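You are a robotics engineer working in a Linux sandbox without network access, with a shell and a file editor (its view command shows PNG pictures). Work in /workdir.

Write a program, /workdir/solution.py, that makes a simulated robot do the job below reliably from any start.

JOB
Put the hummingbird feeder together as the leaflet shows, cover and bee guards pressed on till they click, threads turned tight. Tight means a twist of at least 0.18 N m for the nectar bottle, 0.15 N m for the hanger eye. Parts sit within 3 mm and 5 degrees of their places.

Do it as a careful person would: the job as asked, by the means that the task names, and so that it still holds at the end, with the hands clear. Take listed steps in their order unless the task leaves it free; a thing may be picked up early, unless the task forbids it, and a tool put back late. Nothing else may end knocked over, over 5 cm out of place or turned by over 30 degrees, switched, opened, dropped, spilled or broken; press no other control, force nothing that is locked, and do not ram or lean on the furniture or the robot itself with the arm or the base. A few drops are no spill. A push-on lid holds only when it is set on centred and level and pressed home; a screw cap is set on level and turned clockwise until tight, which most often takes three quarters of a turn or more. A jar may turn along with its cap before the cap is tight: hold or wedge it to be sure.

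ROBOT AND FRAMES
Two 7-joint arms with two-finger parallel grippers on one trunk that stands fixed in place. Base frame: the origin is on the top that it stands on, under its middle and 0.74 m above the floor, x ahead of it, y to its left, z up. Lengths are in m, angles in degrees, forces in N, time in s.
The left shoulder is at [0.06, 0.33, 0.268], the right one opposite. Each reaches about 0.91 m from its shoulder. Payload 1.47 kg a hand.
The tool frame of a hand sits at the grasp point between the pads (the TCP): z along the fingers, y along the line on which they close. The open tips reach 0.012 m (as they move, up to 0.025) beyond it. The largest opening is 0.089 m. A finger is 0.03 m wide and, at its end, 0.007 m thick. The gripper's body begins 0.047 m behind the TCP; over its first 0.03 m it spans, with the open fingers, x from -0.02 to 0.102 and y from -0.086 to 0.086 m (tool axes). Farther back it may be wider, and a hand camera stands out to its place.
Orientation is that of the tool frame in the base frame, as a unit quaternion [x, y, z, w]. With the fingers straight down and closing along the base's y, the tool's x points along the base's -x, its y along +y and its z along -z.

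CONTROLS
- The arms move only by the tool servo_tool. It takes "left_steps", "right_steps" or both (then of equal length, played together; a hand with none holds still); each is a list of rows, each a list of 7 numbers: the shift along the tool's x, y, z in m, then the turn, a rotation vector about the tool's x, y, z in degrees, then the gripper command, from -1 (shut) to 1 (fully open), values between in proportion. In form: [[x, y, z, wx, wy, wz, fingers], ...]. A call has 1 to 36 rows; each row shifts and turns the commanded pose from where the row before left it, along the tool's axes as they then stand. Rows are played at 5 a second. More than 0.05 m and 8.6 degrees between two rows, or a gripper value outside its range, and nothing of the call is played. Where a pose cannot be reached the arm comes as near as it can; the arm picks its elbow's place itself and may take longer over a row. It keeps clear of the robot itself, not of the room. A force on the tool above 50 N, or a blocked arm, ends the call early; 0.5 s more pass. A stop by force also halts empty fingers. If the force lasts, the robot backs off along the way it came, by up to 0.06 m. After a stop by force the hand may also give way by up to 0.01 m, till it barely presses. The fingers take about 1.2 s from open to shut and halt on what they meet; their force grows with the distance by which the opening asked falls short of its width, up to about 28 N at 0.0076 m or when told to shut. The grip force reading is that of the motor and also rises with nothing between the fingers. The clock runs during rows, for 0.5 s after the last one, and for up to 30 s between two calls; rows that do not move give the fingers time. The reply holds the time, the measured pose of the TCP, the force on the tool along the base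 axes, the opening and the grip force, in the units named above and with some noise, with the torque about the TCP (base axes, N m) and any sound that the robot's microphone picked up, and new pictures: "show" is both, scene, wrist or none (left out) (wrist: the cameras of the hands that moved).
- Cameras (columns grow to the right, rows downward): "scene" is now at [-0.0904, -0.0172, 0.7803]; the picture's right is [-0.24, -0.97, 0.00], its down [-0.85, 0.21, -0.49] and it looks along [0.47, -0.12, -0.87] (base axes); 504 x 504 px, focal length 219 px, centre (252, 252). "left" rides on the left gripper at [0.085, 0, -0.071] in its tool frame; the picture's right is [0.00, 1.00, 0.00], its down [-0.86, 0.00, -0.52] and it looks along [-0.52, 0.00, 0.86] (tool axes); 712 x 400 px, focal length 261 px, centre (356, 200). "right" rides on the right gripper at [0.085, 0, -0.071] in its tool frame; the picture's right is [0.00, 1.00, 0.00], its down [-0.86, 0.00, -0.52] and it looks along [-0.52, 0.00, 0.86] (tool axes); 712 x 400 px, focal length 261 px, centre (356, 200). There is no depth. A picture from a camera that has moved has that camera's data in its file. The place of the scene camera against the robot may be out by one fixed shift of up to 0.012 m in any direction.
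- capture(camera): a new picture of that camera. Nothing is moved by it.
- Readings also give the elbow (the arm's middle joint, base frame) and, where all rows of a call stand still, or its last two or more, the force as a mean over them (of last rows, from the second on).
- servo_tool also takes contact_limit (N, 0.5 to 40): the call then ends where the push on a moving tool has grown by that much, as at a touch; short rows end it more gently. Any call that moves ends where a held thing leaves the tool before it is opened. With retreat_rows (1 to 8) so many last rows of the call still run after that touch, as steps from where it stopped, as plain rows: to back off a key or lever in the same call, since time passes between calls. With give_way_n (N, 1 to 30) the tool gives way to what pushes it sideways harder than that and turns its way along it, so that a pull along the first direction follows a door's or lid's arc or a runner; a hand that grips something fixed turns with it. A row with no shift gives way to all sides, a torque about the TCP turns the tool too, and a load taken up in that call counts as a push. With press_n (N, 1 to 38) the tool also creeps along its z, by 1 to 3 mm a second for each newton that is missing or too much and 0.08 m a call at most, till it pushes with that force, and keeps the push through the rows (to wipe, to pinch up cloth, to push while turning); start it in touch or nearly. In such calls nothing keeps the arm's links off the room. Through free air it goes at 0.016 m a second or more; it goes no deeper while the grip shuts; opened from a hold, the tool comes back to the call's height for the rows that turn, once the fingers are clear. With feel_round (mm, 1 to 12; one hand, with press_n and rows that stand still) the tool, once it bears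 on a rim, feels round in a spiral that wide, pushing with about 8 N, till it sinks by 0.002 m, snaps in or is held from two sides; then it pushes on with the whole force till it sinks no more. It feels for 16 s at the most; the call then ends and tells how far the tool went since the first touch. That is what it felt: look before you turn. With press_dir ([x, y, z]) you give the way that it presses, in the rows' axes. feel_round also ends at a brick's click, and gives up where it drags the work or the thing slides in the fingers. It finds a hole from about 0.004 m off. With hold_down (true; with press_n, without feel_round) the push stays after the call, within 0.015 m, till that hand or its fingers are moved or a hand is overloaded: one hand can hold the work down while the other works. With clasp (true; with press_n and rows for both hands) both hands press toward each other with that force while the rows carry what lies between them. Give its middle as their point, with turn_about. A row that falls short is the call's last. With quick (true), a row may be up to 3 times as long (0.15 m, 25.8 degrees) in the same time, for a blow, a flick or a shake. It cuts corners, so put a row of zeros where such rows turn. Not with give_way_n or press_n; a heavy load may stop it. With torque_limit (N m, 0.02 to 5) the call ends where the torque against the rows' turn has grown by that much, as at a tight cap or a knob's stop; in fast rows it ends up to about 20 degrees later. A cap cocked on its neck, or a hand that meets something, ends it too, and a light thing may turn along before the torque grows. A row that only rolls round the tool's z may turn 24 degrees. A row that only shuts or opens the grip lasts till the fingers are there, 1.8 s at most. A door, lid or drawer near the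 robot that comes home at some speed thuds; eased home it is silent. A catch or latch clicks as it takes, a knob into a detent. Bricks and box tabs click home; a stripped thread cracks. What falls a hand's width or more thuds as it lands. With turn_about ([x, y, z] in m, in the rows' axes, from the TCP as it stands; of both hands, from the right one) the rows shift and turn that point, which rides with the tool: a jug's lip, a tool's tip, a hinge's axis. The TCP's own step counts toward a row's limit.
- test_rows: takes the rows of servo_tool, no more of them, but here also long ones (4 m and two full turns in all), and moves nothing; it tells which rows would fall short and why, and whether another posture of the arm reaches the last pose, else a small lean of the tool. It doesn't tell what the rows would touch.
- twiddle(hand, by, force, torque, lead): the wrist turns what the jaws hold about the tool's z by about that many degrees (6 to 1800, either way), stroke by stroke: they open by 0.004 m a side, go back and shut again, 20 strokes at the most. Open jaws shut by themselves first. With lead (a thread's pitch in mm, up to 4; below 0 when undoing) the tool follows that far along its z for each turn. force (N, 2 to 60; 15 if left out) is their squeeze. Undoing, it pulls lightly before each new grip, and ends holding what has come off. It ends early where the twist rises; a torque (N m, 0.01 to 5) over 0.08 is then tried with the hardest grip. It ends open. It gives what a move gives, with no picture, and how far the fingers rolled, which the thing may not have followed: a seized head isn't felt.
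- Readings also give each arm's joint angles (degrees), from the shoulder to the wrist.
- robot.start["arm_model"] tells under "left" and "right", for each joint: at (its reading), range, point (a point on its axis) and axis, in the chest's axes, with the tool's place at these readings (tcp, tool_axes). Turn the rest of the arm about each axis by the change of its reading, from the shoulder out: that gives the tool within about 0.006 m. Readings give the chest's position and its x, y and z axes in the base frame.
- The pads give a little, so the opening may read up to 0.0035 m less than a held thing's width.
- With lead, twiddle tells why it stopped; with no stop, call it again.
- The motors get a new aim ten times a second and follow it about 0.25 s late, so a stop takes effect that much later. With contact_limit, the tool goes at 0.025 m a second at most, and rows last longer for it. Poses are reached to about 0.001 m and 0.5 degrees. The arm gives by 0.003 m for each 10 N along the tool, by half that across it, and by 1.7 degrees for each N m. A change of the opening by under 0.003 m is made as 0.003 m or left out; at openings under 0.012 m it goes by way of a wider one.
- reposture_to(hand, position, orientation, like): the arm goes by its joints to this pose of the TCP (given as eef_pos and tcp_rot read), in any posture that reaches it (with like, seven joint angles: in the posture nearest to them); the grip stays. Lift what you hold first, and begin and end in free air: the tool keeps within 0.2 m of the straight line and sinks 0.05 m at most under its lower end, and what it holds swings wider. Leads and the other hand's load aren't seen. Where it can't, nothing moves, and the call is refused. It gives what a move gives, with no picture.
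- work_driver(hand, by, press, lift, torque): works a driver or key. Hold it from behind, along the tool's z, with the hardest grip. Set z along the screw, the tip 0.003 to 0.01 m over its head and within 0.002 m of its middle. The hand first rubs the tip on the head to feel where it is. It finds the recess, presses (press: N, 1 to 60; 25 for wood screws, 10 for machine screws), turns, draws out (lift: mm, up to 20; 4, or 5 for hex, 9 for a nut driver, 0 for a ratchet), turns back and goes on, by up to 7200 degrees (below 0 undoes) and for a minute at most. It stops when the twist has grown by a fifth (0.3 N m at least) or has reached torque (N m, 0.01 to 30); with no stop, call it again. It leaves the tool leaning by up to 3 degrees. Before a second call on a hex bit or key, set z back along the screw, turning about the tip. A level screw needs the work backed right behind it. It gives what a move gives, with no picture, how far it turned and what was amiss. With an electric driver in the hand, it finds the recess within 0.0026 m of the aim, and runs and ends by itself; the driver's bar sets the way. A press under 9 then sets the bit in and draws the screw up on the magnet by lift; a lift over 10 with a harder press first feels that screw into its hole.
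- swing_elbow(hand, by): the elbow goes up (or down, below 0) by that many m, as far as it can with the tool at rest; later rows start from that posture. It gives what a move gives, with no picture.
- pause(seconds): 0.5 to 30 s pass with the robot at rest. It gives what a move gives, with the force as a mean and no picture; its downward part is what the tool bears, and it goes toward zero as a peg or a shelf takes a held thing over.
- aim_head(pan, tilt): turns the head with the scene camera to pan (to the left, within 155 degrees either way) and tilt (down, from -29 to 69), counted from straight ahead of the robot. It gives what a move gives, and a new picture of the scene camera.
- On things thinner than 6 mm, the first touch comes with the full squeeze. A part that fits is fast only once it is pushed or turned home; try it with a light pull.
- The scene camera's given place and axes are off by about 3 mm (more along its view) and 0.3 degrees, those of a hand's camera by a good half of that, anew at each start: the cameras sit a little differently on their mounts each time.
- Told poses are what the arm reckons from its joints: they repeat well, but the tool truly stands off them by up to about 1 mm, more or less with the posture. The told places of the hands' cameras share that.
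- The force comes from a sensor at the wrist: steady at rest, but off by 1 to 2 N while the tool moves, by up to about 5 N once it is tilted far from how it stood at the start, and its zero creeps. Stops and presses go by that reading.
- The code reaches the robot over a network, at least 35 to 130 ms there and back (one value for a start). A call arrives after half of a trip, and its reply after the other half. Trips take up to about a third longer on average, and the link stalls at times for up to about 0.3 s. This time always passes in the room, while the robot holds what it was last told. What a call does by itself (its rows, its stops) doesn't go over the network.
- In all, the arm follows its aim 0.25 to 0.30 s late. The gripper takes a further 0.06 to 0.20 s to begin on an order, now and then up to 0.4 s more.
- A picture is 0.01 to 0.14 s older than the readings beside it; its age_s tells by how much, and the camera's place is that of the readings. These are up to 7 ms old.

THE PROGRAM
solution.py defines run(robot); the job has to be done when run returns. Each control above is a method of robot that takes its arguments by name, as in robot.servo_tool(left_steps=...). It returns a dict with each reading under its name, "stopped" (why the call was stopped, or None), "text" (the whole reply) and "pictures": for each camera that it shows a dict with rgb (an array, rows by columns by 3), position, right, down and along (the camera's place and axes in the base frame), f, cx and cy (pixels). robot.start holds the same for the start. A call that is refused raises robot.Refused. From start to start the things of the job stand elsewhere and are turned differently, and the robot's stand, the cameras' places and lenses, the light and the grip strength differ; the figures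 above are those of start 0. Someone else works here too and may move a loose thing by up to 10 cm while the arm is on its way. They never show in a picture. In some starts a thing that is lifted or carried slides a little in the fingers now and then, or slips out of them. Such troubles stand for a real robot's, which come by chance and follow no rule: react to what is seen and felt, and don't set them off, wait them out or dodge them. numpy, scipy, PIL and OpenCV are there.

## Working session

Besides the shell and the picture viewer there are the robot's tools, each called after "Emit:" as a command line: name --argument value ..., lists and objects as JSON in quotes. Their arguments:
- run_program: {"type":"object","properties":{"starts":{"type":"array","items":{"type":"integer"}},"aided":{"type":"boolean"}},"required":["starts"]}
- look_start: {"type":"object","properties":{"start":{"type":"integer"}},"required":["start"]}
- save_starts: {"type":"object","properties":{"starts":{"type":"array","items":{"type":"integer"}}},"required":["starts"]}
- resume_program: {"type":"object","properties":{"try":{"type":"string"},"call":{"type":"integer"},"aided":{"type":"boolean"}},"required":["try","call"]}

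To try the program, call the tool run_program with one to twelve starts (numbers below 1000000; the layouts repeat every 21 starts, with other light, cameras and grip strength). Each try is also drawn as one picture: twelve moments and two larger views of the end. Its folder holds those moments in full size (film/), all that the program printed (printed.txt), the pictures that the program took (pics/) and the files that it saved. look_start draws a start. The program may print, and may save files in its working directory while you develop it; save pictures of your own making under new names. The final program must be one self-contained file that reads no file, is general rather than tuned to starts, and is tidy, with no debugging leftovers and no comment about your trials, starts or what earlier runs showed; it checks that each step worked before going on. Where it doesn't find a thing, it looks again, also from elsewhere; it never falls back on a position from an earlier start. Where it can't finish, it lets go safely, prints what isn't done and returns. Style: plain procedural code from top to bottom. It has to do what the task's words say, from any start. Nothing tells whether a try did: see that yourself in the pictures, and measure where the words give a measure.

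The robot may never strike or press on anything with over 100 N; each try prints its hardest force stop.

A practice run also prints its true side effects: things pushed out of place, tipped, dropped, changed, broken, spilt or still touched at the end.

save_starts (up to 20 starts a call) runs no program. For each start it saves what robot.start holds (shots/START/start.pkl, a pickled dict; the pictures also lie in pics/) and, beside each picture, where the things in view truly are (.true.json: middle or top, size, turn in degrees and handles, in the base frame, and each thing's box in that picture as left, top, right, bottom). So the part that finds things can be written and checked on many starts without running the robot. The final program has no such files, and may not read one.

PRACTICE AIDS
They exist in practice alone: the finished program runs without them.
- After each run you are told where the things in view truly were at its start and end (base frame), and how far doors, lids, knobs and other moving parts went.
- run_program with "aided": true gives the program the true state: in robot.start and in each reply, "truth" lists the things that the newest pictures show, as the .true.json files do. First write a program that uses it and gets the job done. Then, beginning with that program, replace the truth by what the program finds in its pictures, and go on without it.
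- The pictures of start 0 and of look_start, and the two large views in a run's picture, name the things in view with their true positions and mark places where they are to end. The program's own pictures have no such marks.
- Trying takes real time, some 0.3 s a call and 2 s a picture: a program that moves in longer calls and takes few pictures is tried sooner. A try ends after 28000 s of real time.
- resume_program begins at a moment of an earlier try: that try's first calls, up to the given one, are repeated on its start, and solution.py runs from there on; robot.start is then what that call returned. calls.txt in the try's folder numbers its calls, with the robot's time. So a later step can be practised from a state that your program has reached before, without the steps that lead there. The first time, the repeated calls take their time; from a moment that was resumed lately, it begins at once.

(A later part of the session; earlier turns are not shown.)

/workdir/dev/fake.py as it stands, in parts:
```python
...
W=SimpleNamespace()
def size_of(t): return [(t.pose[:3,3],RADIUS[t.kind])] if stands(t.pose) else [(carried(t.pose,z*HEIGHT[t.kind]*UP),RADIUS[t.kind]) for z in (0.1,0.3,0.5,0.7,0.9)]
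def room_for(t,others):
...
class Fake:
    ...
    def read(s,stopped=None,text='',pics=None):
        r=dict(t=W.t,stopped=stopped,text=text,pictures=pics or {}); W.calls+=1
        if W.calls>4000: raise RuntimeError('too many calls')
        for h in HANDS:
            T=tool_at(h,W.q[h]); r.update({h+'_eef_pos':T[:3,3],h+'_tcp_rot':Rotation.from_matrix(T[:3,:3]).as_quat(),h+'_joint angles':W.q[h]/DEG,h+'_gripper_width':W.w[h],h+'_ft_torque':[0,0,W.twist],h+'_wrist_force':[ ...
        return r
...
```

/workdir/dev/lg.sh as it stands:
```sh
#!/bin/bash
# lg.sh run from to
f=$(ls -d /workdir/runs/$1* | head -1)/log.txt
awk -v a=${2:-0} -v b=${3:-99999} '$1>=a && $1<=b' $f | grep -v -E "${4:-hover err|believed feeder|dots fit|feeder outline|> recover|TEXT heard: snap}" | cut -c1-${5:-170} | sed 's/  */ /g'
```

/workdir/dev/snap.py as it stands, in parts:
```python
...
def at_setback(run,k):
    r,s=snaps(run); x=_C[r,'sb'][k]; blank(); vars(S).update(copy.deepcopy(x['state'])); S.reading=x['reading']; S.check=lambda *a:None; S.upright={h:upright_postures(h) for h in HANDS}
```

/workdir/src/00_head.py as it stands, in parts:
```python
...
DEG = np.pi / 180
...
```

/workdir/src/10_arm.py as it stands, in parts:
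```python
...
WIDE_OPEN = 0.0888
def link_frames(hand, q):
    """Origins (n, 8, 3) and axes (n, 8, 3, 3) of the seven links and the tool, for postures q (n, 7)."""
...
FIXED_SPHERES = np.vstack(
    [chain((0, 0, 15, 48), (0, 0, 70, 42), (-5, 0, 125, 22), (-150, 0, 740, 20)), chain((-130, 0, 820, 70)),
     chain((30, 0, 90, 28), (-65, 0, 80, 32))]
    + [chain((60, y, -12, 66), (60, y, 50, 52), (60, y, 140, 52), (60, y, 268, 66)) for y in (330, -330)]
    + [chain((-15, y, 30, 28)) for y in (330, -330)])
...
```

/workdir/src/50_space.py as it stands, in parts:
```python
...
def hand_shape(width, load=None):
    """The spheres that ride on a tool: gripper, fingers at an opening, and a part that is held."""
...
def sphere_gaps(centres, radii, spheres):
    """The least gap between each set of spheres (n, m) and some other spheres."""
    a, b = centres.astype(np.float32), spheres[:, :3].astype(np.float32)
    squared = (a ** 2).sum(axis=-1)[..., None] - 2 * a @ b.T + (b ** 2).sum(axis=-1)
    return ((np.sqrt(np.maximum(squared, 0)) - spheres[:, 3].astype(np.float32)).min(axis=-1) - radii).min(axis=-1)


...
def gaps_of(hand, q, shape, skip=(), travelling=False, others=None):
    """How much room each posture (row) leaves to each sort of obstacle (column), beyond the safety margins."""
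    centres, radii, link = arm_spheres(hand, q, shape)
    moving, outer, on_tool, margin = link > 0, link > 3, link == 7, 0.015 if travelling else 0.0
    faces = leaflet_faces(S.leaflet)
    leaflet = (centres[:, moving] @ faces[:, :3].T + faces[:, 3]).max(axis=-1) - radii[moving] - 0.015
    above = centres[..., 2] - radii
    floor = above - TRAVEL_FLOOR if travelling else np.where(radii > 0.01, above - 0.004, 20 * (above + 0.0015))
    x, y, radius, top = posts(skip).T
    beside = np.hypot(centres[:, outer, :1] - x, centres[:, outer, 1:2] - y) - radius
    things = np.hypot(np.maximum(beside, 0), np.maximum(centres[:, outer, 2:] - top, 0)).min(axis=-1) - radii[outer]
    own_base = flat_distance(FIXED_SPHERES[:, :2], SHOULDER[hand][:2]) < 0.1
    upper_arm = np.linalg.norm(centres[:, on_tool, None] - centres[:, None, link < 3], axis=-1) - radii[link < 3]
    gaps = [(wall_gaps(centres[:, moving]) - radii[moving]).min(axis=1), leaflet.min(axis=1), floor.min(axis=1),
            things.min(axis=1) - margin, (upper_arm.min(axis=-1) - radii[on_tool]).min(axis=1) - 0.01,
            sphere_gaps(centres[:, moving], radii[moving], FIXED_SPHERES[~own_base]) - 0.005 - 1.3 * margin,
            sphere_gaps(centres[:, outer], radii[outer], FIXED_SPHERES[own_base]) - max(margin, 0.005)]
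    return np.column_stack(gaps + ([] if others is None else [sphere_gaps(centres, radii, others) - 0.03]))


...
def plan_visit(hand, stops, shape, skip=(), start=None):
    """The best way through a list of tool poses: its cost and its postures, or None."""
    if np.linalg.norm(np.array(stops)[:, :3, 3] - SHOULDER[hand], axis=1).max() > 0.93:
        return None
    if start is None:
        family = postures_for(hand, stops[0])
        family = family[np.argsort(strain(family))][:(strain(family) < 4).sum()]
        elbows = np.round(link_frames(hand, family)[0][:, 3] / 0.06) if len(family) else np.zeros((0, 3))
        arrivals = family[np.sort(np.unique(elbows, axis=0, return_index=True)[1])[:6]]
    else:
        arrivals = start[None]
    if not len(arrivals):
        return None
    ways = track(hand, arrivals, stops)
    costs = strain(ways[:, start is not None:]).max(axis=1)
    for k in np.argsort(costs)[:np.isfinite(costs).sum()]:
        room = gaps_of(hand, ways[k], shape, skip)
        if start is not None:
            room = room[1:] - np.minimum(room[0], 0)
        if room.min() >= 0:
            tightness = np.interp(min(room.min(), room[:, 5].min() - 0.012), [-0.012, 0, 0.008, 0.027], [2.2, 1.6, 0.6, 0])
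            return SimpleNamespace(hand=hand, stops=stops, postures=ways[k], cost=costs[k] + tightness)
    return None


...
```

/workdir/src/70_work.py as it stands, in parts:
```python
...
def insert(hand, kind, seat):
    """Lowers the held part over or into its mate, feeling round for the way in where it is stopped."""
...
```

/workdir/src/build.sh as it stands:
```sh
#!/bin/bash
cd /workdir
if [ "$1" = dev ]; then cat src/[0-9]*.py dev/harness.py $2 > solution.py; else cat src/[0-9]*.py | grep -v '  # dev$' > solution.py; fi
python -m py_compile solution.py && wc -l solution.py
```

```bash
cd /workdir; sed -i 's/if stands(t.pose) else/if stance(t.pose) else/' dev/fake.py; cat > tmp/v2.py <<'E'
exec(open('/workdir/dev/snap.py').read())
at_setback('025_start3',0)
sh=hand_shape(WIDE_OPEN)
def show(a,b):
    q=np.linspace(np.array(a)*DEG,np.array(b)*DEG,6)
    g=gaps_of('right',q,sh)
    print(np.round(g[:,4:]*1000).T.astype(int).tolist(), np.round(link_frames('right',q)[0][[0,-1],7],2).tolist())
show([-155.3,-39.2,-45.1,167.3,122.7,-34.6,-38.7],[-160.4,-37.7,-47.3,166.2,142.7,-48.,-48.])
show([-56.9,-36.7,-45.3,165.2,143.3,-42.4,-0.2],[-8.7,-33.5,-42.6,164.3,146.9,-38.5,20.])
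show([-8.7,-33.5,-42.6,164.3,146.9,-38.5,20.],[15.4,-31.7,-41.8,163.6,148.9,-36.5,29.4])
show([-5.5,-33.,-41.3,164.5,148.8,-37.8,19.8],[39.8,-31.,-39.,164.2,142.2,-38.6,49.3])
print(np.round(FIXED_SPHERES,3))
E
python tmp/v2.py; dev/lg.sh 025_start3 712 800 'hover|believed feeder|dots fit|feeder outline|> recover|REFUSED|mount flower|touch|press|home' 150 | head -30; cat src/10_arm.py | sed -n 1,75p
```

```text
[[76, 66, 56, 43, 30, 13], [75, 72, 74, 80, 89, 102], [46, 50, 47, 38, 22, 7]] [[-0.13, -0.18, 0.09], [-0.03, -0.22, 0.09]]
[[37, 37, 31, 26, 21, 18], [150, 163, 178, 185, 184, 187], [40, 35, 29, 23, 19, 15]] [[-0.02, -0.48, 0.09], [0.14, -0.49, 0.09]]
[[18, 16, 15, 14, 13, 13], [187, 189, 192, 193, 192, 191], [15, 13, 12, 11, 10, 10]] [[0.14, -0.49, 0.09], [0.21, -0.44, 0.09]]
[[13, 13, 12, 13, 14, 16], [188, 193, 191, 191, 194, 198], [10, 9, 9, 10, 11, 13]] [[0.15, -0.48, 0.09], [0.24, -0.39, 0.09]]
[[ 0.     0.     0.015  0.048]
 [ 0.     0.     0.042  0.045]
 [ 0.     0.     0.07   0.042]
 [-0.002  0.     0.088  0.035]
 [-0.003  0.     0.107  0.029]
 [-0.005  0.     0.125  0.022]
 [-0.01   0.     0.144  0.022]
 [-0.014  0.     0.163  0.022]
 [-0.019  0.     0.183  0.022]
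 [-0.023  0.     0.202  0.022]
 [-0.028  0.     0.221  0.022]
 [-0.032  0.     0.24   0.022]
 [-0.037  0.     0.26   0.022]
 [-0.041  0.     0.279  0.022]
 [-0.046  0.     0.298  0.021]
 [-0.05   0.     0.317  0.021]
 [-0.055  0.     0.336  0.021]
 [-0.059  0.     0.356  0.021]
 [-0.064  0.     0.375  0.021]
 [-0.068  0.     0.394  0.021]
 [-0.073  0.     0.413  0.021]
 [-0.078  0.     0.432  0.021]
 [-0.082  0.     0.452  0.021]
 [-0.087  0.     0.471  0.021]
 [-0.091  0.     0.49   0.021]
 [-0.096  0.     0.509  0.021]
 [-0.1    0.     0.529  0.021]
 [-0.105  0.     0.548  0.021]
 [-0.109  0.     0.567  0.021]
 [-0.114  0.     0.586  0.02 ]
 [-0.118  0.     0.605  0.02 ]
 [-0.123  0.     0.625  0.02 ]
 [-0.127  0.     0.644  0.02 ]
 [-0.132  0.     0.663  0.02 ]
 [-0.136  0.     0.682  0.02 ]
 [-0.141  0.     0.702  0.02 ]
 [-0.145  0.     0.721  0.02 ]
 [-0.15   0.     0.74   0.02 ]
 [-0.13   0.     0.82   0.07 ]
 [ 0.03   0.     0.09   0.028]
 [ 0.006  0.     0.088  0.029]
 [-0.018  0.     0.085  0.03 ]
 [-0.041  0.     0.082  0.031]
 [-0.065  0.     0.08   0.032]
 [ 0.06   0.33  -0.012  0.066]
 [ 0.06   0.33   0.019  0.059]
 [ 0.06   0.33   0.05   0.052]
 [ 0.06   0.33   0.095  0.052]
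 [ 0.06   0.33   0.14   0.052]
 [ 0.06   0.33   0.183  0.057]
 [ 0.06   0.33   0.225  0.061]
 [ 0.06   0.33   0.268  0.066]
 [ 0.06  -0.33  -0.012  0.066]
 [ 0.06  -0.33   0.019  0.059]
 [ 0.06  -0.33   0.05   0.052]
 [ 0.06  -0.33   0.095  0.052]
 [ 0.06  -0.33   0.14   0.052]
 [ 0.06  -0.33   0.183  0.057]
 [ 0.06  -0.33   0.225  0.061]
 [ 0.06  -0.33   0.268  0.066]
 [-0.015  0.33   0.03   0.028]
 [-0.015 -0.33   0.03   0.028]]
 712.7 c226 p37 > pick_up flower [-0.02,-0.2] right lean 0 cost 2.04 [161.7,-27.3,-23.9,165.9,163.4,-40.5,-117.]
 713.7 c227 p37 > follow right 2 [161.7,-27.3,-23.9,165.9,163.4,-40.5,-117.]
 716.0 c232 p37 TEXT right hand out of reach, approached as far as the arm can: row 6 (row 6: the arm would meet the robot's body; short by 0.008 m an
 717.8 c232 p37 SETBACK the right arm did not get through
 719.4 c235 p38 > pick_up flower [-0.02,-0.2] right lean 0 cost 2.17 [84.7,-26.8,32.3,164.2,-158.5,-41.,-136.5]
 720.4 c236 p38 > follow left 1 [28.,-14.5,0.,91.6,0.,102.9,-89.8]
 721.6 c237 p38 > follow right 2 [84.7,-26.8,32.3,164.2,-158.5,-41.,-136.5]
 733.4 c247 p38 TEXT right hand out of reach, approached as far as the arm can: row 3 (row 3: the arm would meet the robot's body; short by 0.003 m an
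 734.6 c247 p38 SETBACK the right arm did not get through
 736.1 c250 p39 > pick_up flower [-0.02,-0.2] right lean 0 cost 2.46 [77.,-25.4,39.1,161.8,-155.7,-41.,-103.5]
 737.2 c251 p39 > follow right 1 [77.,-25.4,39.1,161.8,-155.7,-41.,-103.5]
 739.3 c254 p40 examine flower (([-16.7,-201.5] 0.826 0.859) ([-16.7,-201.5] 0.825 0.859))
 739.3 c255 p40 TEXT right hand out of reach, approached as far as the arm can: row 1 (row 1: the arm would meet the robot's body; short by 0.022 m an
 740.7 c255 p40 SETBACK the right arm did not get through
 743.0 c258 p41 > pick_up flower [-0.02,-0.2] right lean 0 cost 2.6 [68.6,-23.7,44.1,159.5,-154.6,-40.9,-70.5]
 744.1 c259 p41 > follow right 1 [68.6,-23.7,44.1,159.5,-154.6,-40.9,-70.5]
 746.3 c262 p42 examine flower (([-16.9,-201.7] 0.805 0.888) ([-16.9,-201.7] 0.805 0.888))
 752.0 c265 p42 gripped flower w 28.3 tcp [-17.3,-202.,26.2] F 27.7
 754.1 c267 p42 > put_on flower right
 754.1 c267 p42 > follow right 3 [-19.3,36.,-0.1,82.1,0.1,61.7,-148.5]
 771.8 c282 p43 true-believed load (tool axes) [-0.9,-1.21,0.1] tilt 0
 788.5 c293 p44 shows flower 0.777
 788.5 c293 p44 > pick_up flower [0.36,-0.43] right lean 0 cost 0.135 [-21.,-14.1,-2.4,157.1,-1.,37.,-112.5]
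 790.6 c294 p44 > follow right 1 [-21.,-14.1,-2.4,157.1,-1.,37.,-112.5]
 793.6 c297 p45 examine flower (([355.6,-432.7] 0.797 0.861) ([355.6,-432.7] 0.797 0.861))
 798.8 c300 p45 gripped flower w 27.6 tcp [355.5,-432.6,26.4] F 28.5
# ---------------------------------------------------------------- the arms

SHOULDER = {'left': np.array([0.06, 0.33, 0.268]), 'right': np.array([0.06, -0.33, 0.268])}
JOINT_SIGN = {'left': np.array([-1, 1, -1, 1, -1, 1, -1.]), 'right': np.ones(7)}
JOINT_MIN = np.radians([-175, -116, -175, -3, -175, -95, -175])
JOINT_MAX = np.radians([175, 118, 175, 181, 175, 178, 175])
JOINT_AXIS = [2, 1, 2, 1, 2, 1, 2]
JOINT_STEP = np.array([[0, 0, 0], [0, 0, 0], [0, 0, 0], [0.0525, 0, 0.293], [-0.0775, 0, 0.3425], [0, 0, 0],
                       [-0.076, 0, 0.097]])
FLANGE_TO_TCP = 0.1498
TOOL_FLIP = np.diag([-1., -1, 1])
WIDE_OPEN = 0.0888


def link_frames(hand, q):
    """Origins (n, 8, 3) and axes (n, 8, 3, 3) of the seven links and the tool, for postures q (n, 7)."""
    q = np.atleast_2d(q) * JOINT_SIGN[hand]
    P, R = np.zeros((len(q), 8, 3)), np.zeros((len(q), 8, 3, 3))
    p, r = SHOULDER[hand], np.eye(3)
    for j in range(7):
        p = p + r @ JOINT_STEP[j]
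        r = r @ turn_about_axis(JOINT_AXIS[j], q[:, j])
        P[:, j], R[:, j] = p, r
    P[:, 7], R[:, 7] = p + r[:, :, 2] * FLANGE_TO_TCP, r @ TOOL_FLIP
    return P, R


def tool_at(hand, q):
    P, R = link_frames(hand, q)
    return pose(P[0, 7], R[0, 7])


def postures_for(hand, T):
    """The postures that put the tool at T, sampled along the last joint."""
    q7 = np.radians(np.arange(-174, 174.1, 1.5))
    R6 = T[:3, :3] @ TOOL_FLIP @ turn_about_axis(2, -q7)
    wrist = T[:3, 3] - T[:3, 2] * FLANGE_TO_TCP - R6 @ JOINT_STEP[6] - SHOULDER[hand]
    upper, fore = JOINT_STEP[3], JOINT_STEP[4]
    a, b = np.linalg.norm(upper), np.linalg.norm(fore)
    cosine = ((wrist ** 2).sum(axis=1) - a * a - b * b) / (2 * a * b)
    ok = np.abs(cosine) < 1
    q7, R6, wrist = q7[ok], R6[ok], wrist[ok]
    q4 = np.arccos(cosine[ok]) + np.arctan2(upper[0], upper[2]) - np.arctan2(fore[0], fore[2])
    R4 = turn_about_axis(1, q4)
    w5 = np.einsum('nji,j->ni', R4, upper) + fore
    w6 = np.einsum('nji,nj->ni', R6, wrist)
    sine = -w6[:, 1] / w5[:, 0]
    ok = np.abs(sine) < 1
    found = []
    for q5 in (np.arcsin(sine[ok]), np.pi - np.arcsin(sine[ok])):
        q6 = np.arctan2(w5[ok, 0] * np.cos(q5), w5[ok, 2]) - np.arctan2(w6[ok, 0], w6[ok, 2])
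        R3 = R6[ok] @ (R4[ok] @ turn_about_axis(2, q5) @ turn_about_axis(1, q6)).transpose(0, 2, 1)
        for s in (1, -1):
            q2 = s * np.arccos(np.clip(R3[:, 2, 2], -1, 1))
            q1 = np.arctan2(s * R3[:, 1, 2], s * R3[:, 0, 2])
            q3 = np.arctan2(s * R3[:, 2, 1], -s * R3[:, 2, 0])
            found.append(np.column_stack([q1, q2, q3, q4[ok], q5, q6, q7[ok]]))
    q = (np.vstack(found) * JOINT_SIGN[hand] - JOINT_MIN) % (2 * np.pi) + JOINT_MIN
    return q[(q < JOINT_MAX).all(axis=1)]


def steered(hand, q, T):
    """The postures that the least joint motion takes postures q (n, 7) to with the tool at T; 99 where it fails."""
    for left in (3, 2, 1, 0):
        P, R = link_frames(hand, q)
        error = np.hstack([(T[:3, 3] - P[:, 7]) / 0.3, np.cross(R[:, 7], T[:3, :3], axisa=1, axisb=0).sum(axis=1) / 2])
        missed = np.abs(error).max(axis=1) > (0.001 if left else 0.01)
        if not left or not missed.any():
            return np.where(missed[:, None], 99, q)
        axes = R[:, np.arange(7), :, JOINT_AXIS].transpose(1, 0, 2) * JOINT_SIGN[hand][:, None]
        J = np.concatenate([np.cross(axes, P[:, 7:] - P[:, :7]) / 0.3, axes], axis=2)
        q = q + (J @ np.linalg.solve(J.transpose(0, 2, 1) @ J + 0.001 * np.eye(6), error[..., None]))[..., 0]


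def tip_reach(opening):
```

```bash
cd /workdir; for r in runs/019* runs/022* runs/023*; do grep -H -E "slipped|left the tool|slid in" $r/log.txt | cut -c6-130; done; python - <<'E'
import sys; sys.path.insert(0,'dev'); from ed import *
rep("(upper_arm.min(axis=-1) - radii[on_tool]).min(axis=1) - 0.01,\n            sphere_gaps(centres[:, moving], radii[moving], FIXED_SPHERES[~own_base]) - 0.005 - 1.3 * margin,\n            sphere_gaps(centres[:, outer], radii[outer], FIXED_SPHERES[own_base]) - max(margin, 0.005)]",
    "(upper_arm.min(axis=-1) - radii[on_tool]).min(axis=1) - 0.005 - off_body,\n            sphere_gaps(centres[:, moving], radii[moving], FIXED_SPHERES[~own_base]) - off_body,\n            sphere_gaps(centres[:, outer], radii[outer], FIXED_SPHERES[own_base]) - off_body]")
rep("    moving, outer, on_tool, margin = link > 0, link > 3, link == 7, 0.015 if travelling else 0.0\n",
    "    moving, outer, on_tool = link > 0, link > 3, link == 7\n    margin, off_body = (0.015, 0.025) if travelling else (0, 0.005)\n")
rep("room[:, 5].min() - 0.012","room[:, 4:].min() - 0.012")
E
```

```text
019_start93/log.txt: 667.7 c453 p63 STOP reposture_to stopped (left hand): the held thing left the tool; the commanded pose i
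019_start93/log.txt: 668.9 c453 p63 SETBACK the moat slipped out of the fingers
022_start100/log.txt:  77.2 c51 p16 STOP servo_tool stopped in row 4 (right hand): the held thing left the tool; the commande
022_start100/log.txt:  78.6 c51 p16 SETBACK the ring slipped out of the fingers
022_start101/log.txt: 707.2 c487 p68 STOP servo_tool stopped in row 3 (left hand): the held thing left the tool; the commande
022_start101/log.txt: 708.4 c487 p68 SETBACK the eye slipped out of the fingers
022_start99/log.txt: 476.9 c326 p50 SETBACK the guard slipped out of the fingers
023_start112/log.txt: 686.7 c456 p63 STOP servo_tool stopped in row 2 (left hand): the held thing left the tool; the commande
023_start112/log.txt: 688.4 c457 p63 SETBACK the eye slipped
023_start113/log.txt: 242.6 c162 p30 STOP reposture_to stopped (left hand): the held thing left the tool; the commanded pose 
023_start113/log.txt: 247.2 c163 p30 SETBACK the flower slipped
023_start113/log.txt: 264.7 c177 p32 STOP reposture_to stopped (right hand): the held thing left the tool; the commanded pose
023_start113/log.txt: 266.9 c178 p32 SETBACK the flower slipped
023_start117/log.txt: 777.4 c508 p65 SETBACK the moat slid in the fingers
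023_start117/log.txt: 923.7 c602 p76 STOP servo_tool stopped in row 1 (right hand): the held thing left the tool; the command
023_start117/log.txt: 924.2 c602 p76 SETBACK the eye slipped
023_start119/log.txt: 290.6 c198 p36 SETBACK the flower slid in the fingers
```

```bash
cd /workdir; src/build.sh dev; cd dev; (timeout 570 python fake.py 0:21 2>&1 | tail -23 | cut -c1-150)
```

```text
2287 solution.py
0 ok n=15 t=727 cpu=32 high=0.27 shifts=6 search=0  {'the eye needs another grip': 1}
1 ok n=15 t=617 cpu=24 high=0.27 shifts=2 search=0  
2 ok n=15 t=699 cpu=28 high=0.27 shifts=5 search=0  
3 ok n=15 t=705 cpu=25 high=0.29 shifts=4 search=0 {'ownbase': -0.006} {'the flower needs another grip': 2}
4 ok n=15 t=711 cpu=62 high=0.27 shifts=4 search=0  {'no free way for the right arm': 1}
5 ok n=15 t=674 cpu=30 high=0.27 shifts=5 search=0  
6 ok n=15 t=705 cpu=35 high=0.27 shifts=5 search=0  
7 ok n=15 t=633 cpu=26 high=0.27 shifts=2 search=0  
8 ok n=15 t=704 cpu=29 high=0.28 shifts=5 search=0  
9 ok n=15 t=671 cpu=25 high=0.27 shifts=4 search=0  
10 ok n=15 t=741 cpu=35 high=0.28 shifts=4 search=0  {'no place to set the bottle down': 1}
11 ok n=15 t=621 cpu=21 high=0.27 shifts=2 search=0  
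12 ok n=15 t=762 cpu=45 high=0.32 shifts=5 search=0  
13 ok n=15 t=643 cpu=32 high=0.27 shifts=3 search=0  {'the flower needs another grip': 1}
14 ok n=15 t=605 cpu=19 high=0.27 shifts=2 search=0  
15 ok n=15 t=666 cpu=32 high=0.27 shifts=3 search=0  
16 ok n=15 t=756 cpu=48 high=0.33 shifts=5 search=0  {'the flower needs another grip': 1}
17 ok n=15 t=651 cpu=34 high=0.27 shifts=3 search=0  {'no free way for the left arm': 1}
18 ok n=15 t=621 cpu=21 high=0.28 shifts=2 search=0  
19 ok n=15 t=781 cpu=43 high=0.29 shifts=4 search=0  {'the ring cannot be mounted with this grip': 1, 'the flower cannot be mounted with this grip': 1
20 ok n=15 t=684 cpu=40 high=0.93 shifts=3 search=0  
```

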